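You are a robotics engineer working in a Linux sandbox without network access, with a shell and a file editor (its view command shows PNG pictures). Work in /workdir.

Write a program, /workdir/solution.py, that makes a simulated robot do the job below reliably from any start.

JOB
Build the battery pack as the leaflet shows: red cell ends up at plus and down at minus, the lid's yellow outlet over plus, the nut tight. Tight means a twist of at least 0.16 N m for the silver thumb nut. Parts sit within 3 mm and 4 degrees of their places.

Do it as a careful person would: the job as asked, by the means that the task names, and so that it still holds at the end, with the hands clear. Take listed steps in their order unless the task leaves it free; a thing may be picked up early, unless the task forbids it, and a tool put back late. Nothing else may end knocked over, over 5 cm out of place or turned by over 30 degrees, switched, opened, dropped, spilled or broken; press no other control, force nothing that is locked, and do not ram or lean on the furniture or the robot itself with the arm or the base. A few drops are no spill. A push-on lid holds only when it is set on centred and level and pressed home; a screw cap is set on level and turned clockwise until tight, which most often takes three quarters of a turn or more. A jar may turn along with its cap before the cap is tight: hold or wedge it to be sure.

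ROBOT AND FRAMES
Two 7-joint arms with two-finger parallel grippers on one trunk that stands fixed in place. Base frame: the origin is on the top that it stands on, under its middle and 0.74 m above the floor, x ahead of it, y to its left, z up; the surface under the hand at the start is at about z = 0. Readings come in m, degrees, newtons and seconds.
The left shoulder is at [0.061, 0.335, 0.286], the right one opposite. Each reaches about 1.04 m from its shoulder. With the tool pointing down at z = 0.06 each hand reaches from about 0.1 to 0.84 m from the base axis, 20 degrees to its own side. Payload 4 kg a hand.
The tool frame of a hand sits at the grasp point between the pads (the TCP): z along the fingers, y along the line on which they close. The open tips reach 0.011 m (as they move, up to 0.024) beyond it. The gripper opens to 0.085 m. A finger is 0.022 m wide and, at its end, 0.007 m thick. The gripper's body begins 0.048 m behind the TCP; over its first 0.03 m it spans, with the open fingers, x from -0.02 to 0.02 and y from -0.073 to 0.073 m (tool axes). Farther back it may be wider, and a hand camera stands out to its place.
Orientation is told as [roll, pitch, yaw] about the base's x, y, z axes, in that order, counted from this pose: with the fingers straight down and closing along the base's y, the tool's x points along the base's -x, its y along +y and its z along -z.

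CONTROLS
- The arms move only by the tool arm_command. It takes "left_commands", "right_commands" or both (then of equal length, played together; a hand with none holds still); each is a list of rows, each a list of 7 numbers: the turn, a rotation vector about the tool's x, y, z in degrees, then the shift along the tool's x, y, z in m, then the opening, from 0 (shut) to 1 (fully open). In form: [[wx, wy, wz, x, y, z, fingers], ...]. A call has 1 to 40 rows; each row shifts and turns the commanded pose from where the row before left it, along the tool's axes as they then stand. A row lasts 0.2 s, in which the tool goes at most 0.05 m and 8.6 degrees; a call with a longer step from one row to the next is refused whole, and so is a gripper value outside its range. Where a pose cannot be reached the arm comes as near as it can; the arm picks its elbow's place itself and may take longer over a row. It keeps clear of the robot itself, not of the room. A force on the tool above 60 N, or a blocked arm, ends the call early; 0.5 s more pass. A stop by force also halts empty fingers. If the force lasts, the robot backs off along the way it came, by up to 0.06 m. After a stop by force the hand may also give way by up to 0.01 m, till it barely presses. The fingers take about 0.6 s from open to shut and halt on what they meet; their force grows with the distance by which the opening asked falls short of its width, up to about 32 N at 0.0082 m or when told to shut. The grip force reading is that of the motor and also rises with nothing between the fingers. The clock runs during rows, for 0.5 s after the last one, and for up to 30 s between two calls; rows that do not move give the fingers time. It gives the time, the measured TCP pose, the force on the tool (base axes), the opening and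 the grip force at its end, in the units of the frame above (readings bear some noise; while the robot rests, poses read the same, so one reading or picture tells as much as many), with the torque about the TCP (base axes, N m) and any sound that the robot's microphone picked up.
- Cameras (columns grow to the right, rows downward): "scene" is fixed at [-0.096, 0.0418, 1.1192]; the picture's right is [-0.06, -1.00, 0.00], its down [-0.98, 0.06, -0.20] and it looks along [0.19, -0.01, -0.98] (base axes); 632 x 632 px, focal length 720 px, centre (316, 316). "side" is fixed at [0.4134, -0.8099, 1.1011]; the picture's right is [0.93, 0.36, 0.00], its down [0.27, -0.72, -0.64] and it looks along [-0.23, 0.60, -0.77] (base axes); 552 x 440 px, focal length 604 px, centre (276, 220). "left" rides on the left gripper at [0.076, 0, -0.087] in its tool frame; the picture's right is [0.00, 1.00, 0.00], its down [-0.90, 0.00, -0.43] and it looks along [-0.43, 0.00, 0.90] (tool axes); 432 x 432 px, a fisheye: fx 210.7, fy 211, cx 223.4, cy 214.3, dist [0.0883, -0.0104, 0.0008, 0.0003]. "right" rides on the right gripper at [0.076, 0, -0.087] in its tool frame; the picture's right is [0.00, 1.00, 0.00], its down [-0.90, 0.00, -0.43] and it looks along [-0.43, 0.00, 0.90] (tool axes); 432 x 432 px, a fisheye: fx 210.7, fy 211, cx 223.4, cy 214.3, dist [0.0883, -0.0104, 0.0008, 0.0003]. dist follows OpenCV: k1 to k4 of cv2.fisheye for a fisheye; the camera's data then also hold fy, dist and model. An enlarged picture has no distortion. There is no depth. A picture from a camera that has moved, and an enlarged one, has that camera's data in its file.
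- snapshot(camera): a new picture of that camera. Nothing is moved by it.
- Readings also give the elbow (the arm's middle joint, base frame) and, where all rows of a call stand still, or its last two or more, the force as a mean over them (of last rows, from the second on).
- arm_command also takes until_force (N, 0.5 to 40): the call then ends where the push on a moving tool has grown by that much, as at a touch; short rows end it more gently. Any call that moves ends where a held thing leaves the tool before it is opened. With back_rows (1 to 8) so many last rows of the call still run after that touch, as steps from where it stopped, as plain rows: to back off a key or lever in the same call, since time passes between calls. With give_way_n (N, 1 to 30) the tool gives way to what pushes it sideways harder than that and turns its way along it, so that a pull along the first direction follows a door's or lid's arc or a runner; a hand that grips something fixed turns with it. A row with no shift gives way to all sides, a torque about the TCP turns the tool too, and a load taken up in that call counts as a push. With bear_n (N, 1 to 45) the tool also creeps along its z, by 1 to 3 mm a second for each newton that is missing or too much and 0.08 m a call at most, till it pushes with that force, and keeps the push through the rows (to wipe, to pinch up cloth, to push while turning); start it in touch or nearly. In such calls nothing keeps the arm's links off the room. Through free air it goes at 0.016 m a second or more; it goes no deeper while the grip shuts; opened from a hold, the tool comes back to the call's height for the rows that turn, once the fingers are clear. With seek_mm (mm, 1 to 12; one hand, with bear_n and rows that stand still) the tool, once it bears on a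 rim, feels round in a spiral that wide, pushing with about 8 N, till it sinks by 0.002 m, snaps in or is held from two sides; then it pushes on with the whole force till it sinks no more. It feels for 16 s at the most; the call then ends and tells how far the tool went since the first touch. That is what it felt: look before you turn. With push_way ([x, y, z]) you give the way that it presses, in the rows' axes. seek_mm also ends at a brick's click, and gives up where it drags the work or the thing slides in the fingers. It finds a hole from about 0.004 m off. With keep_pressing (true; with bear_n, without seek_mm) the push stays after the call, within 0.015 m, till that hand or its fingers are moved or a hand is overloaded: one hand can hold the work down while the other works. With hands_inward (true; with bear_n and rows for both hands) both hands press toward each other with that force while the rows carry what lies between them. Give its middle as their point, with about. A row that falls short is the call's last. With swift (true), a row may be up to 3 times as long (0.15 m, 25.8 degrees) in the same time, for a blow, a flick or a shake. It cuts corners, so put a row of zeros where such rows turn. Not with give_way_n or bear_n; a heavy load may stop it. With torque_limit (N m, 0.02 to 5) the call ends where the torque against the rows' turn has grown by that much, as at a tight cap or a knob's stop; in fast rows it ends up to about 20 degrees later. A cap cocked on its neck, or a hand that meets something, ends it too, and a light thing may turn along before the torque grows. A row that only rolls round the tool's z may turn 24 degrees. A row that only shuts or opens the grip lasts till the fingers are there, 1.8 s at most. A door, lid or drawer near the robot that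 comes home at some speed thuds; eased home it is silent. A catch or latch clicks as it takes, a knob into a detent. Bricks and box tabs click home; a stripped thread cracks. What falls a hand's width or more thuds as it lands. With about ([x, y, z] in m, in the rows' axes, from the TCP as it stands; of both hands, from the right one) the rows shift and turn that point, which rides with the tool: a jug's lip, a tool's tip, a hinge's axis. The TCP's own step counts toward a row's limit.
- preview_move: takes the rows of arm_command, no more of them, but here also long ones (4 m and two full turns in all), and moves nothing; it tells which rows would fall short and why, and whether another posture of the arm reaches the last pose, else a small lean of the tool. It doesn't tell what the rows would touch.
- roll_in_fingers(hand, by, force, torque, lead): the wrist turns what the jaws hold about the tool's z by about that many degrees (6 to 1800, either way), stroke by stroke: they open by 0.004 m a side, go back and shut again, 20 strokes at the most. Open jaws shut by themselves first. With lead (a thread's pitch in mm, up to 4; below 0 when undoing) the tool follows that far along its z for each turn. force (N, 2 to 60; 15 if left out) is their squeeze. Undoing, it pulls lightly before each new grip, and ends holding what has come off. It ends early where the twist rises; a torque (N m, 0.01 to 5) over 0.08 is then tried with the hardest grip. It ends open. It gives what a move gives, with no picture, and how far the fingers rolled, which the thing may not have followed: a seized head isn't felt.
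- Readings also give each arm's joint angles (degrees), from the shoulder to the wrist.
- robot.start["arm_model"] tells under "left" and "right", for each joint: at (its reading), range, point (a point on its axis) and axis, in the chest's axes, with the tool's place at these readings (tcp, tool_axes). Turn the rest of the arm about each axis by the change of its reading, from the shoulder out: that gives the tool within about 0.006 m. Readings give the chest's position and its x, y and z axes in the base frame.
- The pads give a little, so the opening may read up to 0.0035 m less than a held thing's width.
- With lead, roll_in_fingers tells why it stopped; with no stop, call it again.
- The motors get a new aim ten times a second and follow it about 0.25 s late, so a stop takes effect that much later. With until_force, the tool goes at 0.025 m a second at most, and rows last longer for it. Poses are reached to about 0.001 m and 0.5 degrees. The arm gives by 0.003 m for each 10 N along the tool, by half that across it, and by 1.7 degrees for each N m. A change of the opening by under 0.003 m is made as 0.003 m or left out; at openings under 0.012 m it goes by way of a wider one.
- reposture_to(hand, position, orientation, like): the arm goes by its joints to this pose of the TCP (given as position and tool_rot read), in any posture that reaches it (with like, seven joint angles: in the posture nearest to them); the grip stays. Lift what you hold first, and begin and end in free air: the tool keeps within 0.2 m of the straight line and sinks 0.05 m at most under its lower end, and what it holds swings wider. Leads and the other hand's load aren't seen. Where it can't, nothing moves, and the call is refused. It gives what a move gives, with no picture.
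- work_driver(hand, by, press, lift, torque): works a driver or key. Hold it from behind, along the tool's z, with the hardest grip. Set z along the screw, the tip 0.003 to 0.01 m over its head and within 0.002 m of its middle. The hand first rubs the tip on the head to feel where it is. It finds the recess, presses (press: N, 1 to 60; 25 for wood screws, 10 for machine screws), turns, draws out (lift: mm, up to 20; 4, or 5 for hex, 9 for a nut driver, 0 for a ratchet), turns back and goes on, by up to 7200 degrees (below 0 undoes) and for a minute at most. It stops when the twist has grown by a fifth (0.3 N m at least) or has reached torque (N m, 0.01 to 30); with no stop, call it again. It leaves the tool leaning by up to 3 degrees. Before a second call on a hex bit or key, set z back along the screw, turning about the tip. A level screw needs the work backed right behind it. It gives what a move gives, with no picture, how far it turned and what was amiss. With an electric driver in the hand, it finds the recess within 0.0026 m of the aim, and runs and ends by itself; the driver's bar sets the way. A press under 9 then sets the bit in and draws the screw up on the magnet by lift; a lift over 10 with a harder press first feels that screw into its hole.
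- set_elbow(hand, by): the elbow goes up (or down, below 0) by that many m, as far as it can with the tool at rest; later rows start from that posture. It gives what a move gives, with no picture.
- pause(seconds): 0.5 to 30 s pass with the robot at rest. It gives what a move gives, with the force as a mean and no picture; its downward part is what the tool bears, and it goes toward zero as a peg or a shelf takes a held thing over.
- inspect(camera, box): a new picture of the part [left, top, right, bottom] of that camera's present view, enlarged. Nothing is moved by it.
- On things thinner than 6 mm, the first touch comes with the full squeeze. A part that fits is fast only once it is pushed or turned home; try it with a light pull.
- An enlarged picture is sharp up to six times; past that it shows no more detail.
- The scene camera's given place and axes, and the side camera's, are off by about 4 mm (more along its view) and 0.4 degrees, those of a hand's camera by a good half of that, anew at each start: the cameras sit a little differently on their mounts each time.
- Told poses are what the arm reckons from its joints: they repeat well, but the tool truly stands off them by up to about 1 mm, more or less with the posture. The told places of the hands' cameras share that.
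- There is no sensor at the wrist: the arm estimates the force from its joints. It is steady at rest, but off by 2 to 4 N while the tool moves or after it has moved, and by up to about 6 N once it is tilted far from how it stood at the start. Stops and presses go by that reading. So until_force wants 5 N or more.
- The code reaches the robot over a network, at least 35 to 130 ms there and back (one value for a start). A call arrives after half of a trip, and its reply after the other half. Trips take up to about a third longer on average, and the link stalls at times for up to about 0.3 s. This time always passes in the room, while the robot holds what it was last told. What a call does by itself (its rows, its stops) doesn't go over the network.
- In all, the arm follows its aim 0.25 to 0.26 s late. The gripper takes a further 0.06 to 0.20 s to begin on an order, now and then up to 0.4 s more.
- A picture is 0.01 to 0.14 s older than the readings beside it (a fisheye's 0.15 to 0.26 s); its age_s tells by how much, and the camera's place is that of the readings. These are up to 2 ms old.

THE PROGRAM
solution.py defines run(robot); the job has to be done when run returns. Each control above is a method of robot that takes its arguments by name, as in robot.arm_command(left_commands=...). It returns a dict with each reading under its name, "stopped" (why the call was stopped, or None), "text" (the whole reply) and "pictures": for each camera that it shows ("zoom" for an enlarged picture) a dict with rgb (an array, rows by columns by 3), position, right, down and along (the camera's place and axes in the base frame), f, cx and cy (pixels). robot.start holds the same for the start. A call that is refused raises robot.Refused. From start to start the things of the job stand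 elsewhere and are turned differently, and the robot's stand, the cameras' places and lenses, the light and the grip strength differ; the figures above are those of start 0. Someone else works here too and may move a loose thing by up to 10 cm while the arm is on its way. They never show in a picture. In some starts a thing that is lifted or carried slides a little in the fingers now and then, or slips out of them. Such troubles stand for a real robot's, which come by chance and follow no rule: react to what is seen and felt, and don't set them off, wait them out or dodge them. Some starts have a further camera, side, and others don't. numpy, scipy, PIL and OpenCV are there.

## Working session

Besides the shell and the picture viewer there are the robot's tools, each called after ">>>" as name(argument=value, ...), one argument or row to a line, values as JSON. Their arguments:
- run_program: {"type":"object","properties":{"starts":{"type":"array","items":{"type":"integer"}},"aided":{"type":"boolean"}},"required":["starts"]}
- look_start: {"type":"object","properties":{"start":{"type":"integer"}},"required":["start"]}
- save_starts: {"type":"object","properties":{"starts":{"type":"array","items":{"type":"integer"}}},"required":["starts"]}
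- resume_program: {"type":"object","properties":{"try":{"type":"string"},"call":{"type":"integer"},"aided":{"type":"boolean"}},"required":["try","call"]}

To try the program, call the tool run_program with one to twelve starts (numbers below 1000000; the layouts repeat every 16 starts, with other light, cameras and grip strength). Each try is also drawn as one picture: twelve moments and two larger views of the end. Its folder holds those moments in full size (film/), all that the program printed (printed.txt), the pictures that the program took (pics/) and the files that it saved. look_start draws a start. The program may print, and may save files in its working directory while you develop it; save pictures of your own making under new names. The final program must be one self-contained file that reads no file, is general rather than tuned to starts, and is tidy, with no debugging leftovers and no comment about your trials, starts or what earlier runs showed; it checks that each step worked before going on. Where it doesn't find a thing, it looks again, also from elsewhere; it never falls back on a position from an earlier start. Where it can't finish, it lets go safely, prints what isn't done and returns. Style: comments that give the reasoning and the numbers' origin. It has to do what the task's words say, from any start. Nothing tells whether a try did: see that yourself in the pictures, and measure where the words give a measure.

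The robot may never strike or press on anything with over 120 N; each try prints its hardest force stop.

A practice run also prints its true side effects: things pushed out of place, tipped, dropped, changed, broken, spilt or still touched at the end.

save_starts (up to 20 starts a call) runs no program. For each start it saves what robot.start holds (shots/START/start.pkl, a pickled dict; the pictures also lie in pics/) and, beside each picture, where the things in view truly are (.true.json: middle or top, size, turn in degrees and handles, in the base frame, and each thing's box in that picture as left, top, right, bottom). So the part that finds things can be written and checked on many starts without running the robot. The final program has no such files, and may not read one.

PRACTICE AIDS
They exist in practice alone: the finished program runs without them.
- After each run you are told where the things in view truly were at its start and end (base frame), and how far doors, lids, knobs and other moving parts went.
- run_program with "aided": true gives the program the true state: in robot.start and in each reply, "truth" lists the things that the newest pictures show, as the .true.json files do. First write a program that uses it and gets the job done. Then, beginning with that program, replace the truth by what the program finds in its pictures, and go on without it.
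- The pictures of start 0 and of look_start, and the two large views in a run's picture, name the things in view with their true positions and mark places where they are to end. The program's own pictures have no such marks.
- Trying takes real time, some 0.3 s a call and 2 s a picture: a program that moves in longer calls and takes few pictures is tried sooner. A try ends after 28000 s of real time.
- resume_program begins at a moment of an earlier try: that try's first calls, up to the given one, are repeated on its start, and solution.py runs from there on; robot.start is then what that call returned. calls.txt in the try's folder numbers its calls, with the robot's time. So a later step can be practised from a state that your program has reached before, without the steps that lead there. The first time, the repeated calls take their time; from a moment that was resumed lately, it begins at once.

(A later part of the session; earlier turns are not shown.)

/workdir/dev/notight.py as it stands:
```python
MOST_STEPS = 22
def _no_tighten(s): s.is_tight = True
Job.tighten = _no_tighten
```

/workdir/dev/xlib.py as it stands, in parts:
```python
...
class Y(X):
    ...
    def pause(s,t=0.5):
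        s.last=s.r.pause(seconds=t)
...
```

View /workdir/view/a.png

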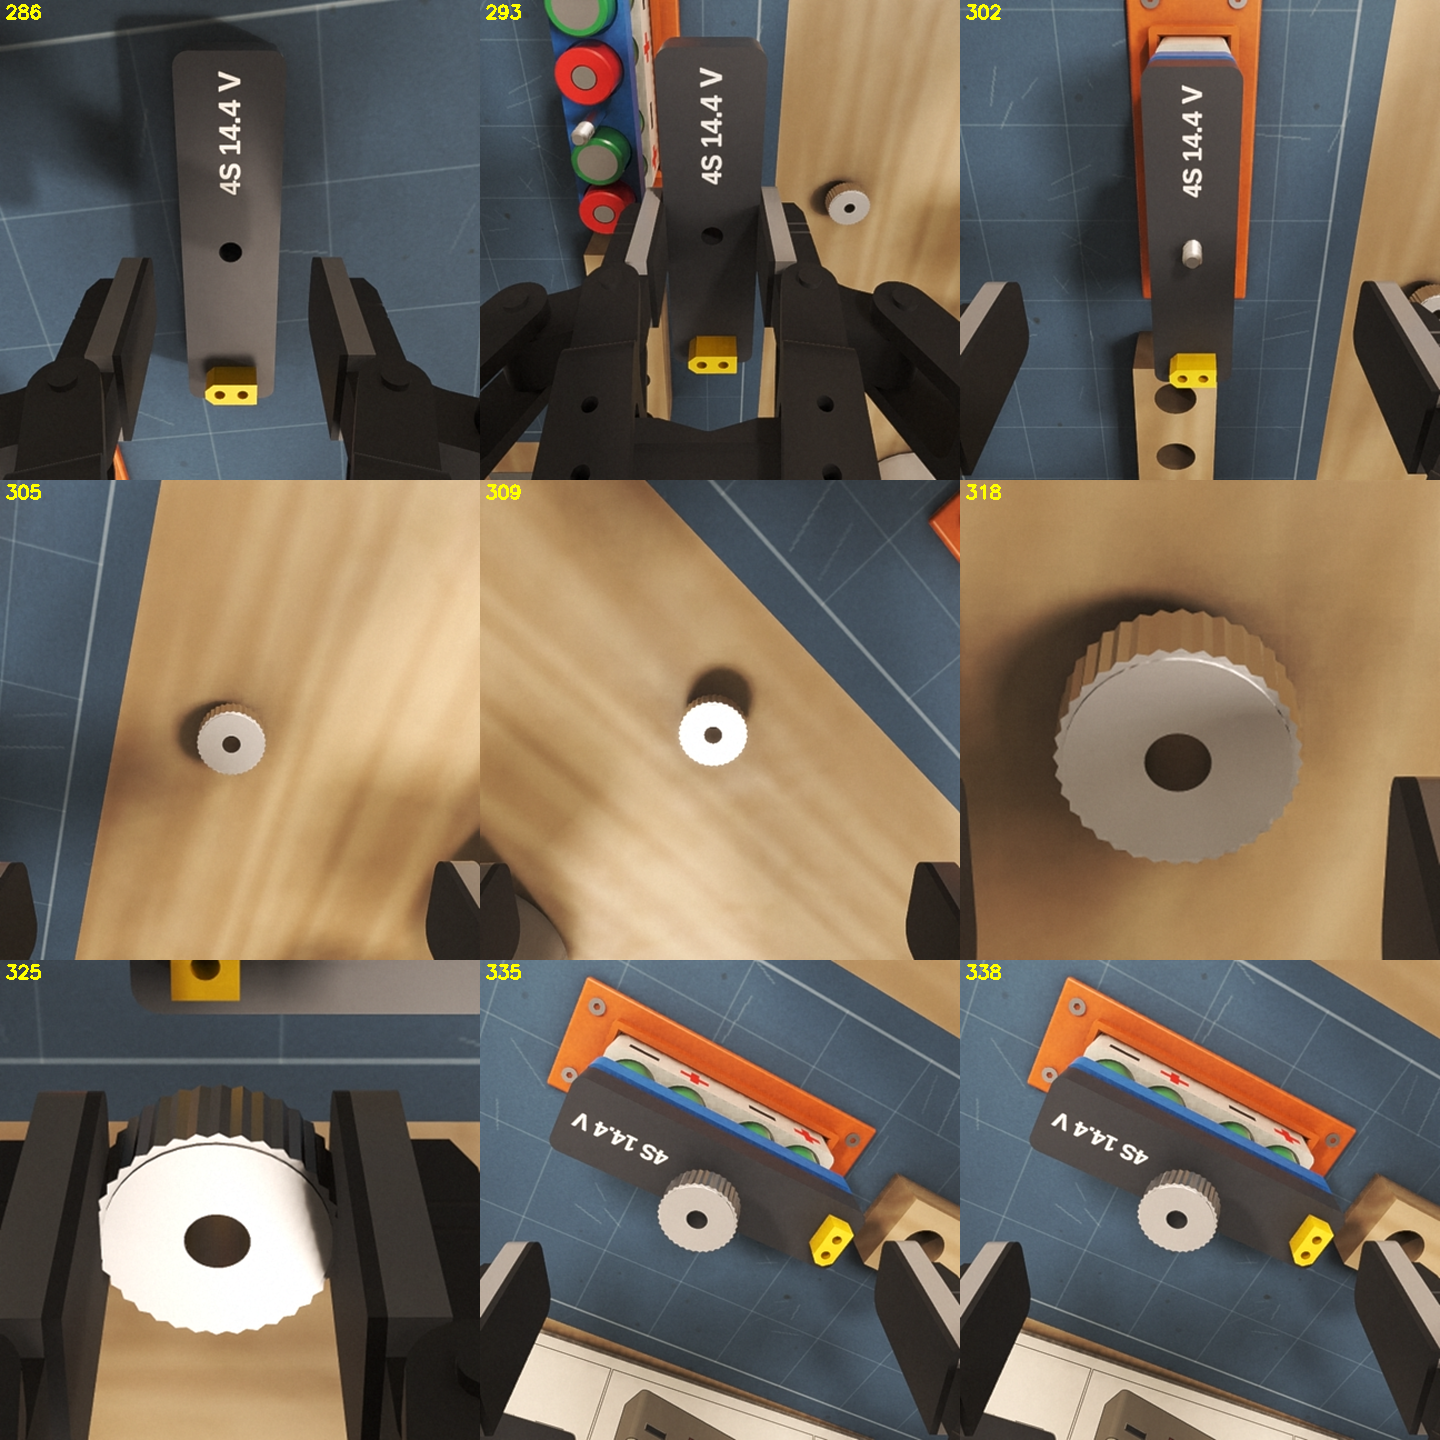

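```bash
cd /workdir; cat dev/src/30_arm.py; cat dev/src/40_bench.py | head -60
```

```text
# ---------------------------------------------------------------------- arms

FINGERS_DOWN = np.diag([-1.0, 1, -1])
FULL_OPENING = 0.085
PAD_HALF = 0.011           # half the width of a finger
WRIST = 0.31               # from the TCP back to the wrist's middle, as in the arm's model
UPPER_ARM, FOREARM = 0.42, 0.315
CARRY_HEIGHT = 0.108       # hand and load travel above the post, the highest thing on the mat
LIFTS = (0.03, 0.07, 0.13, 0.2)   # extra height for a way that would dip or pass too near something


class Setback(Exception):
    """A try at a step has come to nothing; the step is taken up anew."""


def tip_length(width):
    """How far the fingertips reach beyond the TCP at this opening."""
    return np.interp(width, [0, 0.03, 0.045, 0.065, 0.085], [0.024, 0.023, 0.0215, 0.0175, 0.011])


def finger_boxes(width):
    """Tip, finger and links of either side, as (low, high) corners in the tool frame."""
    gap, tip = width / 2, tip_length(width)
    boxes = [((-PAD_HALF, gap, tip - 0.007), (PAD_HALF, gap + 0.0075, tip)),
             ((-PAD_HALF, gap, tip - 0.037), (PAD_HALF, gap + 0.015, tip - 0.007)),
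             ((-0.0195, gap + 0.002, -0.048), (0.0195, gap + 0.031, tip - 0.033))]
    return boxes + [((x0, -y0, z0), (x1, -y1, z1)) for (x0, y0, z0), (x1, y1, z1) in boxes]


BODY_BOXES = [((-0.020, -0.068, -0.100), (0.020, 0.068, -0.048)),    # palm and knuckles
              ((-0.038, -0.040, -0.170), (0.038, 0.040, -0.080)),    # motor
              ((0.040, -0.016, -0.122), (0.096, 0.016, -0.080)),     # camera
              ((-0.056, -0.020, -0.122), (-0.030, 0.020, -0.083)),   # its plug
              ((0.030, -0.046, -0.168), (0.075, 0.046, -0.142)),     # the wrist's sensor
              ((-0.042, -0.042, -0.360), (0.042, 0.042, -0.170))]    # wrist


def skin(box, spacing, margin):
    """Points on a box's faces, each with the distance that it is to keep from things."""
    lines = [np.linspace(a, b, 2 + int(abs(b - a) / spacing)) for a, b in zip(*box)]
    points = np.array(list(itertools.product(*lines)))
    points = points[(np.isclose(points, box[0]) | np.isclose(points, box[1])).any(1)]
    return np.c_[points, np.full(len(points), margin)]


BODY_SKIN = np.vstack([skin(box, 0.022, 0.005) for box in BODY_BOXES])


@functools.cache
def hand_skin(width):
    return np.vstack([skin(box, 0.009, 0.0005) for box in finger_boxes(width)] + [BODY_SKIN])


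class Room:
    """What is in the way: boxes and upright cylinders, each as (pose, low, high, is round)."""

    def __init__(self, solids):
        low, high = (np.array([solid[i] for solid in solids], float) for i in (1, 2))
        self.inverse = inv(np.array([solid[0] for solid in solids]) @ pose((low + high) / 2))
        self.half = (high - low)[:, :, None] / 2
        self.is_round = np.array([solid[3] for solid in solids])

    def distance(self, points):
        """Each point's distance from the nearest solid; below 0 inside."""
        local = self.inverse[:, :3, :3] @ points.T + self.inverse[:, :3, 3:]
        radial = np.hypot(local[self.is_round, 0], local[self.is_round, 1])
        local[self.is_round, 0], local[self.is_round, 1] = radial, 0
        excess = abs(local) - self.half
        return (norm(np.maximum(excess, 0), axis=1) + np.minimum(excess.max(1), 0)).min(0)

    def clearance(self, tool, outline):
        """The room to spare round the outline at this pose of the tool; below 0 where it does not fit."""
        points = carried(tool, outline[:, :3])
        if np.any(points[:, 2] < outline[:, 3]):
            return -1.0
        return (self.distance(points) - outline[:, 3]).min()


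def lowest(tool, outline):
    return carried(tool, outline[:, :3])[:, 2].min()


def solid(thing):
    return thing.pose, thing.model.low, thing.model.high, thing.model.is_round


def tool_pose(place, yaw, lean=np.zeros(3)):
    """Fingers down, turned by `yaw`, then leaned by a level rotation vector."""
    return pose(place, Rotation.from_rotvec(lean, degrees=True).as_matrix() @ turn(Z, yaw) @ FINGERS_DOWN)


def yaw_of(tool):
    upright = tool[:3, :3] @ FINGERS_DOWN
    return np.degrees(np.arctan2(upright[1, 0] - upright[0, 1], upright[0, 0] + upright[1, 1]))


def straight(start, end, stride=0.03):
    """Poses from start to end, the short way, no further apart than a row may go."""
    step = np.r_[end[:3, 3] - start[:3, 3], turn_vector(end[:3, :3] @ start[:3, :3].T)]
    count = int(max(norm(step[:3]) / stride, norm(step[3:]) / 8)) + 1
    return list(nudged(start, np.outer(np.arange(1, count + 1) / count, step)))


@dataclasses.dataclass(eq=False)
class Stop:
    """A place on an arm's way."""
    tool: np.ndarray
    joints: np.ndarray


class Arm:
    """One arm, with the pose that it was last told (`aim`) and what it holds (`load`)."""

    def __init__(self, rig, side):
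        self.rig, self.side = rig, side
        start = rig.robot.start
        foot, hinge = start["arm_model"][side]["point"][:2]
        self.shoulder = np.add(start["chest position"], [foot[0], foot[1], hinge[2]])
        self.joint_ends = np.array(start["arm_model"][side]["range"])[:, 1]
        way = 1 if side == "right" else -1   # the joints about a link's length turn the other way on the left
        self.signs = np.array([way, 1, -way, 1, -way, 1, -way])
        self.aim, self.opening, self.ordered = self.tool, FULL_OPENING, FULL_OPENING
        self.load = None    # a Thing, with its pose in the tool frame
        self.shell = None   # the shell as this arm reckons it, once it has looked
        self.camera = Camera(rig.robot, side, self.blinds, self)

    def reading(self, name):
        return np.array(self.rig.readings[f"{self.side}_{name}"], float)

    @property
    def tool(self):
        rotation = Rotation.from_euler("xyz", self.reading("tool_rot"), degrees=True).as_matrix()
        return pose(self.reading("position"), rotation @ FINGERS_DOWN)

    def blinds(self):
        """The corners of the parts of the hand that its camera sees."""
        boxes = finger_boxes(float(self.reading("grip_width"))) + [((-0.02, -0.068, -0.078), (0.02, 0.068, -0.048))]
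        return [carried(self.tool, corners(*box)) for box in boxes]

    def outline(self):
        """Points on the hand and its load, in the tool frame."""
        points = hand_skin(round(self.opening, 3))
        return np.vstack([points, load_skin(self.load)]) if self.load else points

    def solids(self):
        """The links and the hand, with 2 cm or so to spare."""
        joints = self.shoulder, self.reading("elbow"), carried(self.tool, -WRIST * Z)
        links = [(pose(a, resting(unit(b - a)).T), (-0.07, -0.07, -0.07), (0.07, 0.07, norm(b - a) + 0.07), True)
                 for a, b in zip(joints, joints[1:])]
        return links + [(self.tool, (-0.085, -0.1, -WRIST), (0.125, 0.1, 0.05), False)]

    # What the arm can reach. The links' small sideways offsets are left out,
    # which puts the tool off by some 6 mm; the robot works out the exact angles.

    def posture(self, tool, like=0):
        """The joint angles for this pose, with the elbow highest and the forearm twisted most nearly `like`."""
        wrist = carried(tool, -WRIST * Z) - self.shoulder
        bend = np.arccos(np.clip((wrist @ wrist - UPPER_ARM ** 2 - FOREARM ** 2) / (2 * UPPER_ARM * FOREARM), -1, 1))
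        pitch = np.radians(angle(Z, wrist)) - np.arctan2(FOREARM * np.sin(bend), UPPER_ARM + FOREARM * np.cos(bend))
        hand = (turn(Z, bearing(wrist)) @ turn(Y, np.degrees(pitch + bend))).T @ tool[:3, :3]
        twist = np.radians(like * self.signs[4])
        way = np.copysign(1, hand[:2, 2] @ [np.cos(twist), np.sin(twist)])   # the wrist can bend either way
        return self.signs * [bearing(wrist), np.degrees(pitch), 0, np.degrees(bend), bearing(way * hand[:, 2]),
                             way * angle(Z, hand[:, 2]), bearing(way * hand[2] * [1, -1, 0])]

    def tools_at(self, joints):
        """The tool's pose for each row of joint angles."""
        rotation, place = np.eye(3), self.shoulder
        for angles, axis, length in zip((joints * self.signs).T, (Z, Y) * 4, (0, UPPER_ARM, 0, FOREARM, 0, 0, WRIST)):
            rotation = rotation @ turn(axis, angles)
            place = place + length * rotation[:, :, 2]
        return pose(place, rotation @ turn(Z, 180))

    def twist(self, tool):
        """How far the last joint is turned anticlockwise from having the camera face away from the shoulder."""
        return -(self.posture(tool) * self.signs)[6]

    def strain(self, tool):
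        """A cost for nearing the joints' ends or a straight wrist; infinite beyond the ends."""
        wrist = carried(tool, -WRIST * Z) - self.shoulder
        if not 0.246 < norm(wrist) < 0.728 or norm(wrist[:2]) < 0.12:   # the elbow's range gives 0.243 to 0.735
            return np.inf
        *_, bend, twist = joints = abs(self.posture(tool))
        if np.any(joints > self.joint_ends - [20, 5, 5, 0, 5, 5, 10]):
            return np.inf
        return (twist / 125) ** 4 + max(0, 0.28 - norm(wrist), norm(wrist) - 0.69) * 30 + max(0, 2 - bend / 10)

    def rows(self, path):
        path = [self.aim, *path]
        moves = [inv(a) @ b for a, b in zip(path, path[1:])]
        order = self.ordered / FULL_OPENING
        return {f"{self.side}_commands": [[*map(float, turn_vector(move[:3, :3])), *map(float, move[:3, 3]), order]
                                          for move in moves]}

    def can_reach(self, tool):
        """Whether the robot knows a posture for this pose that is clear of itself."""
        text = self.rig.robot.preview_move(**self.rows([tool]))["text"]
        return "every row is in reach" in text or "another posture of the arm reaches" in text

    def hover(self, tool, room, outline):
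        """The pose above this one at which the hand may travel: clear of tall things too, if it can be."""
        low = shifted(tool, max(0, CARRY_HEIGHT - lowest(tool, outline)) * Z)
        for lift in np.arange(0, 0.36 - low[2, 3], 0.015):
            above = shifted(low, lift * Z)
            if self.strain(above) == np.inf:
                break
            if room.clearance(above, outline) >= 0.006:
                return above
        return low

    def surroundings(self, room):
        return [room] + [Room(arm.solids()) for arm in self.rig.arms if arm is not self]

    def fits(self, tool, room, outline):
        return self.strain(tool) < np.inf and min(r.clearance(tool, outline) for r in self.surroundings(room)) >= 0

    def leg(self, start, end, rooms, outline):
        """Stops along the way on which all joints turn evenly; none if the hand does not stay high and clear.

        The robot accepts only ways that keep near a straight line, as they do
        while no joint but the last turns by more than 50 degrees.
        """
        change = abs(end.joints - start.joints)
        count = 1 + int(change[:6].max() / 50)
        each = 1 + int(change.max() / 3 / count)
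        joints = np.linspace(start.joints, end.joints, count * each + 1)
        path = self.tools_at(joints)
        path[:, :3, 3] += np.linspace(start.tool[:3, 3] - path[0, :3, 3], end.tool[:3, 3] - path[-1, :3, 3], len(path))
        # The way may be as narrow as its ends are, and as low as its start.
        margins = [min(0.006, *(room.clearance(stop.tool, outline) for stop in (start, end))) - 0.003 for room in rooms]
        floor = min(CARRY_HEIGHT, lowest(start.tool, outline)) - 0.006
        for tool in path:
            if lowest(tool, outline) < floor or any(room.clearance(tool, outline) < margin
                                                    for room, margin in zip(rooms, margins)):
                return []
        return [*map(Stop, path[each:-1:each], joints[each:-1:each]), end]

    def drawn_in(self, tool):
        """A pose on the way to or from this one, with the hand upright in the open space before the shoulder."""
        ahead = np.clip(bearing(tool[:3, 3] - self.shoulder), -50, 50)
        yaw = ahead + 180 + np.clip(self.twist(tool), -90, 90)
        return tool_pose(self.shoulder + turn(Z, ahead) @ [0.33, 0, 0.07], yaw)

    def route(self, start, goal, room, outline):
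        """The stops of the shortest clear way from a stop to a pose, if there is any.

        The way may rise at either end and pass through the space before the shoulder.
        """
        rooms = self.surroundings(room)
        leg = functools.cache(lambda a, b: self.leg(a, b, rooms, outline))

        def stops(tools, like=0):
            return [Stop(tool, self.posture(tool, like)) for tool in tools if self.fits(tool, room, outline)]

        ends = stops([goal])
        choices = [stops([shifted(start.tool, lift * Z) for lift in LIFTS], start.joints[4]),
                   stops([self.drawn_in(start.tool)]), stops([self.drawn_in(goal)]),
                   stops([shifted(goal, lift * Z) for lift in LIFTS])] if ends else []
        ways = [[start, *filter(None, way)] for way in itertools.product(*([None, *vias] for vias in choices), ends)]
        ways.sort(key=lambda way: sum(20 + norm(b.joints - a.joints) for a, b in zip(way, way[1:])))
        for way in ways:
            if all(map(leg, way, way[1:])):
                return sum(map(leg, way, way[1:]), [])
        return []

    def way_to(self, goal, room, outline):
        return self.route(Stop(self.aim, self.reading("joint angles")), goal, room, outline)

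    # Moving.

    def act(self, end, control, **arguments):
        """Makes one call that is to end at this pose, and returns why it was stopped, or None."""
        stopped = self.rig.call(control, **arguments)
        self.aim = self.tool if stopped else end
        if self.load and self.reading("grip_width") < self.opening - 0.005:
            name, self.load = self.load.model.name, None
            raise Setback(f"the {name} slipped out of the fingers")
        return stopped

    def follow(self, path, **options):
        for first in range(0, len(path), 40):
            leg = path[first:first + 40]
            stopped = self.act(leg[-1], "arm_command", **self.rows(leg), **options)
            if stopped:
                return stopped
        return None

    def move(self, path):
        """Follows a path through free air and comes to rest at its end."""
        end = path[-1]
        for _ in range(3):
            # The arm lags by 0.25 s and the pictures by as much again.
            stopped = self.follow(path + [end] * 3)
            if stopped:
                raise Setback(f"the {self.side} arm was stopped: {stopped}")
            error = np.r_[self.tool[:3, 3] - end[:3, 3], turn_vector(self.tool[:3, :3] @ end[:3, :3].T)]
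            if norm(error[:3]) < 0.0012 and norm(error[3:]) < 0.8:
                # Part of the error is chance and part has crept into the aim.
                self.aim = nudged(end, error / 2)
                return
            self.aim = self.tool
            if norm(error[:3]) > 0.02:
                break
            path = straight(self.aim, end)
        raise Setback(f"the {self.side} arm did not reach its goal")

    def swing_to(self, stop, halvings=2):
        """Goes by the joints, which unlike long rows keeps the elbow up; tells whether the robot agreed."""
        angles = Rotation.from_matrix(stop.tool[:3, :3] @ FINGERS_DOWN).as_euler("xyz", degrees=True)
        try:
            stopped = self.act(stop.tool, "reposture_to", hand=self.side, position=stop.tool[:3, 3].tolist(),
                               orientation=angles.tolist(), like=stop.joints.tolist())
        except self.rig.robot.Refused:   # a way that is refused whole may be accepted in halves
            joints = (self.reading("joint angles") + stop.joints) / 2
            halves = Stop(self.tools_at(joints[None])[0], joints), stop
            return halvings > 0 and all(self.swing_to(half, halvings - 1) for half in halves)
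        if stopped:
            raise Setback(f"the {self.side} arm was stopped: {stopped}")
        return True

    def travel(self, goal, room):
        """Goes to a pose in free air; tells whether there was a way."""
        self.rise(room)
        stops = self.way_to(goal, room, self.outline())
        if not stops or not all(map(self.swing_to, stops)):
            return False
        self.move([goal])
        return True

    def rise(self, room):
        """Goes straight up to where the hand may travel, or as far as the joints let it."""
        above = self.hover(self.aim, room, self.outline())
        if above[2, 3] > self.aim[2, 3] + 0.002:
            stopped = self.follow(straight(self.aim, above, 0.02) + [above])
            if stopped:
                raise Setback(f"the {self.side} arm was stopped: {stopped}")
            self.aim = self.tool

    def lower(self, goal, force=9):
        """Goes down to the goal, gently, or till it meets something; tells whether it did meet."""
        met = self.follow(straight(self.aim, goal, 0.01), until_force=force) is not None
        if met:   # the aim stays on the way down
            self.aim = shifted(goal, (self.tool[2, 3] - goal[2, 3]) * Z)
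        return met

    def press(self, path, **options):
        """Follows the path while bearing down with 12 N, twice the most by which the force reading errs."""
        self.follow(path, bear_n=12, push_way=(-self.aim[2, :3]).tolist(), **options)
        self.aim = self.tool

    def set_fingers(self, width):
        if width > 0:
            self.load = None
        self.opening = self.ordered = min(width, FULL_OPENING)
        self.follow([self.aim] * 3)

    def grip(self, width):
        """Shuts the fingers; tells whether they stopped on something of that width."""
        self.set_fingers(0)
        self.opening = width
        return -0.004 < self.reading("grip_width") - width < 0.002


def load_skin(load):
    points = skin((load.model.low, load.model.high), 0.02, 0.0)
    return np.c_[carried(load.pose, points[:, :3]), points[:, 3]]


class Rig:
    """The robot, with its latest readings."""

    def __init__(self, robot):
        self.robot, self.readings = robot, robot.start
        self.arms = [Arm(self, "right"), Arm(self, "left")]
        self.cameras = [Camera(robot, name, self.blinds) for name in ("scene", "side")
                        if name in robot.start["pictures"]]

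    def blinds(self):
        """The corners of boxes that lie within the arms' links."""
        cube, boxes = corners([-0.03] * 3, [0.03] * 3), []
        for arm in self.arms:
            joints = [arm.shoulder * [1, 1, 0], arm.shoulder, arm.reading("elbow"),
                      *carried(arm.tool, [-WRIST * Z, -0.06 * Z])]
            boxes += [np.vstack([a + cube, b + cube]) for a, b in zip(joints, joints[1:])]
        return boxes

    def call(self, control, **arguments):
        self.readings = getattr(self.robot, control)(**arguments)
        return self.readings["stopped"]


# --------------------------------------------------------------------- bench

PARTS = (CELL, SPACER, LID, NUT)
THREAD = 0.006   # the nut is set on this far above its seat
PITCH = 0.001    # of the 6 mm post's thread

# Where each part ends, in the shell's frame, whose x points to the outer plus.
SPACER_SEAT, NUT_SEAT = Thing(SPACER, pose(0.0275 * Z)), Thing(NUT, pose(0.0625 * Z))
SEATS = [Thing(CELL, pose([x, 0, 0.009], resting(Z if k % 2 == 0 else -Z)), floor=SHELL_TOP)
         for k, x in enumerate(HOLES)] + [SPACER_SEAT, Thing(LID, pose(0.045 * Z)), NUT_SEAT]

# The robot's own foot, the plate on it, its pole, and the arms' bases with the room that the robot leaves round them.
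ROBOT_SOLIDS = [(np.eye(4), (-0.052, -0.052, 0), (0.052, 0.052, 0.09), True),
                (np.eye(4), (-0.09, -0.02, 0.085), (0.08, 0.02, 0.106), False),
                (np.eye(4), (-0.03, -0.03, 0), (0.03, 0.03, 0.6), True),
                *((pose([0.06, y, 0]), (-0.06, -0.06, 0), (0.06, 0.06, 0.35), True) for y in (0.33, -0.33))]


def seated_at(seat, shell):
    return Thing(seat.model, shell.pose @ seat.pose, floor=seat.floor)


class Bench:
    """What is believed to be where."""

    def __init__(self):
        self.shell, self.rack, self.leaflets = None, None, []
        self.loose = []     # parts that are not yet in the pack, with their matches as weights
        self.filled = []    # seats
        self.mirages = []   # matches that a closer look did not bear out
        self.stalls = 0     # tries since a seat was last filled
        self.random = np.random.default_rng(0)

    def whim(self):
        """A chance cost that grows while nothing comes of the tries, so that they differ."""
        return 3 * max(0, self.stalls - 2) * self.random.random()

    def due(self):
        """The kind of part that goes in next, in the leaflet's order."""
        return next((model for model in PARTS if self.open_seats(model)), None)

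    def open_seats(self, model):
        return [seat for seat in SEATS if seat.model is model and seat not in self.filled]

    def candidates(self, model):
        """As many of the best matches as there are parts missing."""
        things = sorted((thing for thing in self.loose if thing.model is model), key=lambda t: -t.match)
        return things[:len(self.open_seats(model))]

    def is_complete(self):
        return bool(self.rack and self.leaflets) and all(
            len(self.candidates(model)) == len(self.open_seats(model)) for model in PARTS)

    def room(self, without=None):
        things = [self.rack, *self.leaflets, *itertools.chain(*map(self.candidates, PARTS))]
        solids = list(ROBOT_SOLIDS)
        if self.shell:
            things += [self.shell] + [seated_at(seat, self.shell) for seat in self.filled]
            foot = pose(-SHELL_TOP * Z) @ self.shell.pose
            solids += [(foot, (-0.078, -0.026, 0), (0.078, 0.026, SHELL_FOOT), False),   # the plate
```

```bash
cd /workdir; cat > solution.py <<'E'
import numpy as np
def run(robot):
    s=robot.start
    print(s['text'])
    for cam in ('right','left'):
        r=robot.inspect(camera=cam, box=[100,150,330,400])
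        for t in r['truth']: print(cam, t)
    print(robot.pause(seconds=0.5)['text'])
E
```

```text
(no output)
```

>>> resume_program(
  try="034_start114",
  call=287,
  aided=true,
)

```text
start 114: the program ran to its end; ended at 499 s after 3 calls; force stops 0; side effects: range nut is still touched; picture: runs/037_start114/film.png
truly, at the start (base frame, m): green cell middle [0.405, 0.17, 0.035], turned -155.0 degrees; green cell middle [0.311, 0.184, 0.041], turned 89.0 degrees; green cell middle [0.374, 0.115, 0.035], turned -95.0 degrees; green cell middle [0.309, 0.046, 0.041], turned 89.0 degrees; blue cell spacer middle [0.163, -0.211, 0.006], turned -60.0 degrees; black contact lid middle [0.396, -0.216, 0.011], turned -7.0 degrees; silver thumb nut middle [0.171, 0.001, 0.008], turned 111.0 degrees; leaflet middle [0.575, -0.004, 0.133], turned -88.0 degrees; white pack shell middle [0.299, -0.08, 0.049], turned -90.0 degrees; wooden cell rack middle [0.31, 0.115, 0.015], turned -91.0 degrees; wound stator middle [0.279, 0.43, 0.016], turned -90.0 degrees
truly, at the end (base frame, m): green cell middle [0.299, -0.039, 0.043], turned -122.0 degrees; green cell middle [0.299, -0.063, 0.043], turned 138.0 degrees; green cell middle [0.299, -0.098, 0.043], turned -67.0 degrees; green cell middle [0.299, -0.122, 0.043], turned 148.0 degrees; blue cell spacer middle [0.299, -0.08, 0.062], turned -90.0 degrees; black contact lid middle [0.299, -0.08, 0.083], turned -90.0 degrees; silver thumb nut middle [0.301, -0.082, 0.102], turned 40.0 degrees; white pack shell middle [0.299, -0.08, 0.049], turned -90.0 degrees; wooden cell rack middle [0.31, 0.115, 0.015], turned -91.0 degrees; leaflet middle [0.575, -0.004, 0.133], turned -88.0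 degrees
e': [0.18, 0.044, 0.03], 'yaw': -91.0, 'tilt': 0, 'foot_top_z': [0.0, 0.03]}
right {'name': 'leaflet', 'centre': [0.575, -0.004, 0.133], 'size': [0.42, 0.193, 0.265], 'yaw': -88.0, 'tilt': 0, 'foot_top_z': [0.0, 0.265]}
left {'name': 'green cell', 'centre': [0.299, -0.039, 0.043], 'size': [0.021, 0.021, 0.07], 'yaw': -122.0, 'tilt': 0, 'foot_top_z': [0.008, 0.078]}
left {'name': 'green cell', 'centre': [0.299, -0.063, 0.043], 'size': [0.021, 0.021, 0.07], 'yaw': 138.0, 'tilt': 180, 'foot_top_z': [0.008, 0.078]}
left {'name': 'green cell', 'centre': [0.299, -0.098, 0.043], 'size': [0.021, 0.021, 0.07], 'yaw': -67.0, 'tilt': 0, 'foot_top_z': [0.008, 0.078]}
left {'name': 'green cell', 'centre': [0.299, -0.122, 0.043], 'size': [0.021, 0.021, 0.07], 'yaw': 148.0, 'tilt': 180, 'foot_top_z': [0.008, 0.078]}
left {'name': 'blue cell spacer', 'centre': [0.299, -0.08, 0.062], 'size': [0.113, 0.028, 0.011], 'yaw': -90.0, 'tilt': 0, 'foot_top_z': [0.056, 0.067]}
left {'name': 'black contact lid', 'centre': [0.299, -0.08, 0.083], 'size': [0.113, 0.028, 0.022], 'yaw': -90.0, 'tilt': 0, 'foot_top_z': [0.072, 0.094]}
left {'name': 'silver thumb nut', 'centre': [0.301, -0.082, 0.102], 'size': [0.025, 0.025, 0.016], 'yaw': 40.0, 'tilt': 0, 'foot_top_z': [0.094, 0.11]}
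left {'name': 'white pack shell', 'centre': [0.299, -0.08, 0.049], 'size': [0.113, 0.028, 0.09], 'yaw': -90.0, 'tilt': 0, 'foot_top_z': [0.004, 0.094]}
left {'name': 'wooden cell rack', 'centre': [0.31, 0.115, 0.015], 'size': [0.18, 0.044, 0.03], 'yaw': -91.0, 'tilt': 0, 'foot_top_z': [0.0, 0.03]}
left {'name': 'leaflet', 'centre': [0.575, -0.004, 0.133], 'size': [0.42, 0.193, 0.265], 'yaw': -88.0, 'tilt': 0, 'foot_top_z': [0.0, 0.265]}
time: 499.0
left_position: [0.2999, -0.0828, 0.1192]
left_tool_rot: [-0.1, 0.1, 28.0]
left_wrist_force: [-0.7, 0.4, 0.1]
left_mean force: [-0.66, 0.37, 0.09]
left_wrist_torque: [-0.14, -0.01, 0.09]
left_grip_width: 0.0244
left_grasp_force: 21.4
left_joint angles: [35.1, 41.3, -40.0, 95.0, 31.0, 55.3, 65.8]
left_elbow: [0.289, 0.1779, 0.6049]
right_position: [0.2932, -0.569, 0.3556]
right_tool_rot: [-0.1, 0.1, 134.9]
right_wrist_force: [-1.6, -0.1, -1.6]
right_mean force: [-1.59, -0.14, -1.6]
right_wrist_torque: [0.14, -0.33, 0.05]
right_grip_width: 0.0851
right_grasp_force: 0.0
right_joint angles: [-38.7, 2.8, 7.8, 94.7, -0.5, 82.5, 1.5]
right_elbow: [0.073, -0.3471, 0.7058]
chest position: [0.0001, -0.0, 0.2859]
chest axes: [[1.0, 0.0, 0.0], [0.0, 1.0, 0.0], [0.0, 0.0, 1.0]]
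```

```bash
cd /workdir; sed -n 60,123p dev/src/40_bench.py; cat dev/src/50_plan.py; dev/build.sh dev/debug.py dev/notight.py
```

```text
            solids += [(foot, (-0.078, -0.026, 0), (0.078, 0.026, SHELL_FOOT), False),   # the plate
                       (foot, (-0.061, -0.019, 0), (0.061, 0.019, 0.012), False),        # its rim
                       (foot, (-0.005, -0.005, 0), (0.005, 0.005, POST_TOP), True)]
        if not self.leaflets:   # till one is seen, it may stand anywhere beyond the work
            front = self.shell.place[0] + 0.2 if self.shell else 0.45
            solids.append((np.eye(4), (front + 0.05, -2, 0), (2, 2, 0.27), False))
        return Room(solids + [solid(thing) for thing in things if thing and thing is not without])

    def supports(self):
        """What a part may lie on or stand in: (thing, height of its top, depth of its holes)."""
        supports = [(self.shell, SHELL_TOP, 0.026)] + [(self.rack, RACK_TOP, 0.024)] * bool(self.rack)
        if len(self.filled) >= 4:
            top = 0.086 if len(self.filled) >= 6 else 0.078
            supports[0] = (self.shell, top, 0)
        return supports

    def is_plausible(self, thing, view):
        """Whether a match is in the work area and is no drawing, nor a glint on another thing."""
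        x, y = thing.place[:2] - self.shell.place[:2]
        if abs(y) > 0.5 or abs(x) > 0.4 or Room(ROBOT_SOLIDS).distance(thing.place[None])[0] < 0:
            return False
        if thing.model is not self.due() and inside(self.shell, thing.place):   # it cannot have fallen there yet
            return False
        seated = [seated_at(seat, self.shell) for seat in self.filled]
        if any(other.model is thing.model and clash(thing, other) for other in seated):
            return False
        covers = list(self.leaflets)
        if thing.model is NUT:
            covers += [other for other in self.loose + seated if other.model is CELL]
        sight = thing.place + np.outer(np.arange(0, 0.4, 0.005), unit(view.eye - thing.place))
        return not covers or Room([solid(cover) for cover in covers]).distance(sight).min() > 0.004

    def note_leaflets(self, view):
        found = [thing for thing in detect_leaflets(view, self.shell) if thing.match > LEAFLET.least]
        self.leaflets = distinct(self.leaflets + found)

    def note(self, view, close=False):
        """Takes in and returns the parts that the view shows; what it should show and doesn't loses weight."""
        seen = []
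        racks = detect(view, RACK, expected=[self.rack.place] if self.rack else [], most=0 if close else 8)
        for rack in racks[:1]:
            whole = view.shows(carried(rack.pose, corners(RACK.low, RACK.high))).mean() > 0.8
            if rack.match > RACK.least and whole and self.is_plausible(rack, view):
                self.rack = rack
        for model in PARTS:
            if not self.open_seats(model):
                continue
            known = [thing for thing in self.loose if thing.model is model and view.shows(thing.place)[0]]
            found = detect(view, model, self.supports(), [thing.place for thing in known], most=5 if close else 10)
            for thing in found:
                if not close and any(mirage.model is model and clash(thing, mirage) for mirage in self.mirages):
                    thing.match /= 2
            found = [thing for thing in found if thing.match > model.least and self.is_plausible(thing, view)]
            for thing in known:
                thing.match *= 0.25 if close and view.shows(spine(thing)).all() else 0.75
            self.loose = [thing for thing in self.loose if thing.match > 0.25 and not any(
                thing.model is model and clash(thing, new) for new in found)] + found
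            seen += found
        return seen

    def forget(self, thing):
        self.loose = [other for other in self.loose if other is not thing]


# ------------------------------------------------------------------ planning
# A plan is one grip and the place to which it takes the part. The hand may
# lean about the line on which it closes, so one plan can turn a part by a
# quarter turn: gripped leaning one way, set down leaning the other.

LEANS = (0, 6, -6, 12, -12, 18, -18, 25, -25, 35, -35, 45, -45, 55, -55, 65, -65)
SIDE_GAP = 0.006   # between pad and part before the grip


@dataclasses.dataclass(eq=False)
class Plan:
    arm: Arm
    part: Thing
    grip: np.ndarray      # the tool's pose in the part's frame
    width: float
    up: np.ndarray        # the part's direction that is to point up
    moves_left: int       # after this one; 0 if this one seats the part
    seat: Thing = None
    place: np.ndarray = None   # where the part's origin is to go
    across: float = 0.0        # the bearing of the tool's y there
    cost: float = 0.0

    @property
    def tool(self):
        return self.part.pose @ self.grip

    @property
    def opening(self):
        outlet = 0.008 * abs(self.grip[2, 1]) * (self.part.model is LID)   # a finger may have to pass it
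        return min(self.width + 2 * (SIDE_GAP + outlet), FULL_OPENING)

    @property
    def load(self):
        return Thing(self.part.model, inv(self.grip))

    def release(self, load):
        """The tool's pose that brings the load, as it sits in the fingers, to its place."""
        rotation = resting(load.pose[:3, :3] @ self.up)
        rotation = turn(Z, self.across - bearing(rotation[:, 1])) @ rotation
        return pose(self.place - rotation @ load.place, rotation)


def seat_ups(seat):
    return [Z, -Z] if seat.model is SPACER else [seat.up]


def turns_needed(model, up, seats):
    """Quarter turns from resting with `up` up to the way that a seat takes it."""
    best = max(up @ wanted for seat in seats for wanted in seat_ups(seat))
    # A bar is too long to be gripped by its ends, so from its side it goes by way of its end.
    on_side = not model.is_round and abs(up[1]) > 0.7
    return 0 if best > 0.85 else 2 if best < -0.5 or on_side else 1


def rest_height(model, up):
    if model.is_round and abs(up[2]) < 0.5:
        return model.high[0]
    return -(corners(model.low, model.high) @ up).min()


def holds(part):
    """Ways to pinch the part: (cost, closing direction, width, point between the pads)."""
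    model, size = part.model, part.model.high - part.model.low
    if model.is_round:
        level = unit(np.cross(Z, part.up + 1e-6 * X))
        points = [(0, 0.0)]
        if model is CELL and abs(part.up[2]) > 0.7:   # near its top, so that the fingers stay out of its hole
            points = [(0, 0.016 * np.sign(part.up[2]))]
        elif model is CELL:
            points += [(1, 0.018), (1, -0.018)]
        ways = [(cost, axis, size[0], z * Z) for cost, z in points
                for axis in turn(Z, np.arange(0.0, 180, 15)) @ level]
        ways.append((2, Z, size[2], (model.low + model.high) / 2))
    else:
        ways = [(40 * abs(x), Y, size[1], x * X) for x in (0, 0.02, -0.02, 0.04, -0.04)]
        ways += [(40 * abs(x), Z, -2 * model.low[2], x * X) for x in (0, 0.02, -0.02)]
    return [(cost + 8 * abs(axis @ part.up), axis, *rest) for cost, axis, *rest in ways if abs(axis @ part.up) < 0.45]


def shallower(grip, width, up, height):
    """The grip slid up along its pads till the fingertips clear a surface `height` under the part's origin."""
    tips = [(x, y, tip_length(width)) for x in (-PAD_HALF, PAD_HALF) for y in (-width / 2 - 0.013, width / 2 + 0.013)]
    way = up - grip[:3, 1] * (grip[:3, 1] @ up)
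    return shifted(grip, max(0, 0.002 - height - (carried(grip, tips) @ up).min()) * way / (way @ up))


def grips(part, seats):
    """All grips that get the part on, or at least elsewhere: (cost, grip, width, up, moves left)."""
    model = part.model
    turns = turns_needed(model, part.up, seats)
    underside = min(part.place[2], -(model.edges[:, :3] @ part.up).min()) if part.floor < 0 else 1.0
    for cost, axis, width, point in holds(part):
        if not model.is_round:
            ups = [up for up in (*np.eye(3), *-np.eye(3)) if abs(up @ axis) < 0.1]
        elif axis is Z:
            ups = [unit(part.up * [1, 1, 0])]
        else:
            ups = [Z, -Z, np.cross(axis, Z), np.cross(Z, axis)]
        ups = [(up, turns_needed(model, up, seats)) for up in ups]
        ups = [(up, left) for up, left in ups if left < turns or (left == turns and up @ part.up > 0.7)]
        down = unit(axis * (part.up @ axis) - part.up)
        for lean, z in zip(LEANS, turn(axis, np.array(LEANS, float)) @ down):
            for (up, left), y in itertools.product(ups, (axis, -axis)):
                end_lean = angle(z, -up)
                if end_lean > 66:
                    continue
                # The tips pass 12 mm beyond the point, or as far as the table lets them.
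                grip = pose(point + (0.012 - tip_length(width)) * z, np.c_[np.cross(y, z), y, z])
                grip = shallower(shallower(grip, width, part.up, underside), width, up, rest_height(model, up))
                x, _, depth = carried(inv(grip), point)
                hold = min(PAD_HALF - abs(x), tip_length(width) - depth)
                if hold < -0.002:
                    continue
                price = cost + (lean ** 2 + end_lean ** 2) / 900 + (abs(lean) + end_lean) / 20
                price += 800 * max(0, 0.003 - hold)
                yield price + 30 * (left + 1), grip, width, up, left + 1
                # A spacer that is held off its middle would rock on the post's collar.
                if left > 0 or (model is SPACER and point.any()):
                    continue
                if model is not NUT and end_lean < 26:
                    yield price, grip, width, up, 0
                elif end_lean < 1:
                    # The wrist turns the nut, so it must be held straight, and
                    # high enough for the tips to stay off the lid.
                    yield price, shallower(grip, width, up, rest_height(model, up) - 0.003), width, up, 0


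def cramped(clearance):
    """A cost for passing close to other things; infinite where there is no room."""
    return np.inf if clearance < 0 else 4 * max(0, 1 - clearance / 0.012) ** 2


def pose_cost(arm, tool, room, opening):
    """The cost of going down to this pose; infinite if the hand cannot."""
    above = shifted(tool, 0.11 * Z)
    cost = arm.strain(tool) + arm.strain(above) / 4
    if cost < np.inf and abs(arm.posture(tool) - arm.posture(above)).max() > 90:   # the wrist would flip on the way
        return np.inf
    for lift in (0, 0.025, 0.05):
        if cost < np.inf:
            cost += cramped(room.clearance(shifted(tool, lift * Z), hand_skin(round(opening, 3)))) / (1 + 80 * lift)
    return cost


def aimed_at(point, distance, arm, yaw):
    """Poses of the hand that point at the point from above, at any yaw, upright or leaning any way."""
    axes = turn(Z, bearing(point - arm.shoulder) + np.arange(0, 360, 45)) @ Y
    leans = [np.zeros(3)] + [degrees * axis for degrees in (15, 30, 45) for axis in axes]
    return [tool_pose(point, yaw + spin, lean) @ pose(-distance * Z) for spin in range(0, 360, 30) for lean in leans]


def free_spots(arm, bench, room, model):
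    """Points on the bare table, in easy reach and well away from everything, the best first."""
    x, y, _ = bench.shell.place
    spots = np.array([(a, b, 0.0) for a in np.arange(x - 0.16, x + 0.2, 0.02)
                      for b in np.arange(y - 0.36, y + 0.37, 0.02)])
    space = np.minimum(room.distance(spots + 0.003 * Z), room.distance(spots + 0.09 * Z))
    radii = {other: norm((spots - other.shoulder)[:, :2], axis=1) for other in arm.rig.arms}
    radius, nearest = radii[arm], np.minimum(*radii.values())
    cost = 60 * np.maximum(0, 0.11 - space) + 3 * norm(spots - bench.shell.place, axis=1) + 8 * abs(radius - 0.45)
    cost += 30 * np.maximum(0, 0.2 - spots[:, 0])   # close to the robot a leaning hand finds no room
    cost += [bench.whim() for _ in spots]
    chosen = []
    for i in np.argsort(cost):
        if (space[i] > model.high[0] + 0.03 and nearest[i] > 0.28 and radius[i] < 0.7 and spots[i, 0] > 0.08
                and all(norm(spots[i] - spot) > 0.05 for _, spot in chosen)):
            chosen.append((cost[i], spots[i]))
    return chosen[:8]


def endings(plan, load, bench, room, spots, most):
    """The plan with the best few places to which it can take the load, each with the cost of that ending."""
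    arm, model = plan.arm, load.model
    if plan.moves_left:
        places = [(cost, None, spot + rest_height(model, plan.up) * Z, across)
                  for cost, spot in spots for across in range(0, 360, 30)]
    else:
        # The fingers only find room on either side of the row.
        row = bearing(arm.shell.pose[:3, 0])
        places = [(0, seat, carried(arm.shell.pose, seat.place) + THREAD * (model is NUT) * Z, row + side)
                  for seat in bench.open_seats(model) if any(up @ plan.up > 0.9 for up in seat_ups(seat))
                  for side in (range(0, 360, 30) if model is NUT else (90, -90))]
    found = []
    for cost, seat, place, across in places:
        if len(found) == most and cost > found[-1].cost:
            break
        ending = dataclasses.replace(plan, seat=seat, place=place, across=across)
        tool = ending.release(load)
        if seat and model is LID and (tool @ load.pose)[:3, 0] @ arm.shell.pose[:3, 0] < 0:
            continue
        if seat and model is NUT:   # leave the wrist room to turn clockwise
            cost += abs(arm.twist(tool) - 70) / 15
        ending.cost = cost + pose_cost(arm, tool, room, plan.opening)
        if ending.cost < np.inf:
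            found = sorted(found + [ending], key=lambda other: other.cost)[:most]
    return found


def plans(part, arms, bench):
    """Plans for the part, the best first. `arms` gives a cost for each arm that may be used.

    Only the plan at the head of the queue is checked for room and given its
    ending; it then queues again with its full cost.
    """
    room, itself = bench.room(without=part), Room([solid(part)])
    spots = {arm: free_spots(arm, bench, room, part.model) for arm in arms}
    tickets, queue, tried = itertools.count(), [], 0
    for cost, *details in grips(part, bench.open_seats(part.model)):
        options = [(price, Plan(arm, part, *details)) for arm, price in arms.items()]
        queue += [(cost + price + bench.whim(), next(tickets), plan)
                  for price, plan in options if plan.moves_left or plan.arm.shell]
    heapq.heapify(queue)
    while queue and tried < 400:
        cost, _, plan = heapq.heappop(queue)
        if plan.place is not None:
            yield dataclasses.replace(plan, cost=cost)
            continue
        cost += pose_cost(plan.arm, plan.tool, room, plan.opening)
        if cost == np.inf or itself.distance(carried(plan.tool, BODY_SKIN[:, :3])).min() < 0.004:
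            continue
        tried += plan.moves_left > 0
        for ending in endings(plan, plan.load, bench, room, spots[plan.arm], 2):
            heapq.heappush(queue, (cost + ending.cost, next(tickets), ending))


def outlook(plan, load, arms, bench):
    """The cost of an ending on the table together with that of the best plan from there on."""
    part = Thing(load.model, plan.release(load) @ load.pose)
    sequel = next(plans(part, dict.fromkeys(arms, 0), bench), None)
    return plan.cost + (sequel.cost if sequel else 1000)


def is_feasible(plan, bench):
    """Whether there is a way to the grip and on to its ending, and the robot agrees with both poses."""
    arm, room = plan.arm, bench.room(without=plan.part)
    hand = hand_skin(round(plan.opening, 3))
    outline = np.vstack([hand, load_skin(plan.load)])
    goals = plan.tool, plan.release(plan.load)
    start, end = (arm.hover(goal, room, outline) for goal in goals)
    return (all(arm.fits(tool, room, hand) for tool in (*goals, start))
            and arm.way_to(arm.hover(plan.tool, room, hand), room, hand)
            and arm.route(Stop(start, arm.posture(start)), end, room, outline)
            and all(map(arm.can_reach, goals)))


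def drags(part, arm, bench):
    """Strokes of the shut fingers, on the part's top, that draw it 5 cm into the open: (cost, arm, start, shift)."""
    room = bench.room(without=part)
    body = carried(part.pose, skin((part.model.low, part.model.high), 0.01, 0)[:, :3])

    def confinement(shift):
        gaps = [room.distance(body + share * shift).min() for share in (0, 0.3, 0.6, 1)]
        radius = norm((part.place + shift - arm.shoulder)[:2])
        return 100 * (min(gaps) < gaps[0] - 0.002) - 200 * min(gaps[-1], 0.05) + 30 * abs(radius - 0.45) + bench.whim()

    shifts = sorted(((confinement(shift), shift) for shift in 0.05 * around(12)), key=lambda pair: pair[0])[:3]
    for start in aimed_at(part.place + 0.006 * Z, tip_length(0), arm, 0):
        cost = pose_cost(arm, start, room, 0) + angle(start[:3, 2], -Z) / 10
        for price, shift in shifts if cost < np.inf else []:
            yield cost + price + pose_cost(arm, shifted(start, shift), room, 0), arm, start, shift
```

>>> run_program(
  starts=[114,105],
  aided=true,
)

```text
start 114: the program ran to its end; ended at 522 s after 295 calls; force stops 0; side effects: none; picture: runs/038_start114/film.png
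truly, at the start (base frame, m): green cell middle [0.405, 0.17, 0.035], turned -155.0 degrees; green cell middle [0.311, 0.184, 0.041], turned 89.0 degrees; green cell middle [0.374, 0.115, 0.035], turned -95.0 degrees; green cell middle [0.309, 0.046, 0.041], turned 89.0 degrees; blue cell spacer middle [0.163, -0.211, 0.006], turned -60.0 degrees; black contact lid middle [0.396, -0.216, 0.011], turned -7.0 degrees; silver thumb nut middle [0.171, 0.001, 0.008], turned 111.0 degrees; leaflet middle [0.575, -0.004, 0.133], turned -88.0 degrees; white pack shell middle [0.299, -0.08, 0.049], turned -90.0 degrees; wooden cell rack middle [0.31, 0.115, 0.015], turned -91.0 degrees; wound stator middle [0.279, 0.43, 0.016], turned -90.0 degrees
truly, at the end (base frame, m): green cell middle [0.299, -0.038, 0.043], turned -115.0 degrees; green cell middle [0.298, -0.062, 0.043], turned 81.0 degrees; green cell middle [0.299, -0.097, 0.043], turned -66.0 degrees; green cell middle [0.298, -0.122, 0.043], turned 143.0 degrees; blue cell spacer middle [0.299, -0.08, 0.062], turned -90.0 degrees; black contact lid middle [0.299, -0.08, 0.083], turned -90.0 degrees; silver thumb nut middle [0.299, -0.08, 0.099], turned 41.0 degrees; wound stator middle [0.279, 0.43, 0.016], turned -90.0 degrees; red motor bell middle [0.279, 0.75, 0.024], turned -70.0 degrees; ball bearing middle [0.374, 0.76, 0.024], turned -90.0 degrees; leaflet middle [0.588, 0.54, 0.133], turned -90.0 degrees; gold shaft nut middle [0.374, 0.81, 0.028], turned 90.0 degrees; bearing peg board middle [0.374, 0.81, 0.013], turned -90.0 degrees
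Setback: the cell slipped out of the fingers
Setback: the cell slipped out of the fingers
The pack is built and the nut is tight.

start 105: the program ran to its end; ended at 534 s after 297 calls; force stops 0; side effects: none; picture: runs/038_start105/film.png
truly, at the start (base frame, m): 
truly, at the end (base frame, m): green cell middle [0.249, -0.388, 0.043], turned -124.0 degrees; green cell middle [0.25, -0.471, 0.043], turned -12.0 degrees; green cell middle [0.25, -0.447, 0.043], turned -37.0 degrees; green cell middle [0.25, -0.412, 0.043], turned -26.0 degrees; blue cell spacer middle [0.25, -0.429, 0.062], turned -90.0 degrees; black contact lid middle [0.25, -0.429, 0.083], turned -90.0 degrees; silver thumb nut middle [0.249, -0.43, 0.099], turned -44.0 degrees; ball bearing middle [0.324, 0.51, 0.024], turned -90.0 degrees; gold shaft nut middle [0.324, 0.46, 0.028], turned 90.0 degrees; wooden cell rack middle [0.239, -0.202, 0.015], turned -96.0 degrees; bearing peg board middle [0.324, 0.46, 0.013], turned -90.0 degrees; ball bearing middle [0.324, 0.41, 0.024], turned -90.0 degrees; red motor bell middle [0.229, 0.4, 0.024], turned -70.0 degrees; wound stator middle [0.229, 0.08, 0.016], turned -90.0 degrees
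Setback: the spacer is no longer where it was
The pack is built and the nut is tight.
```

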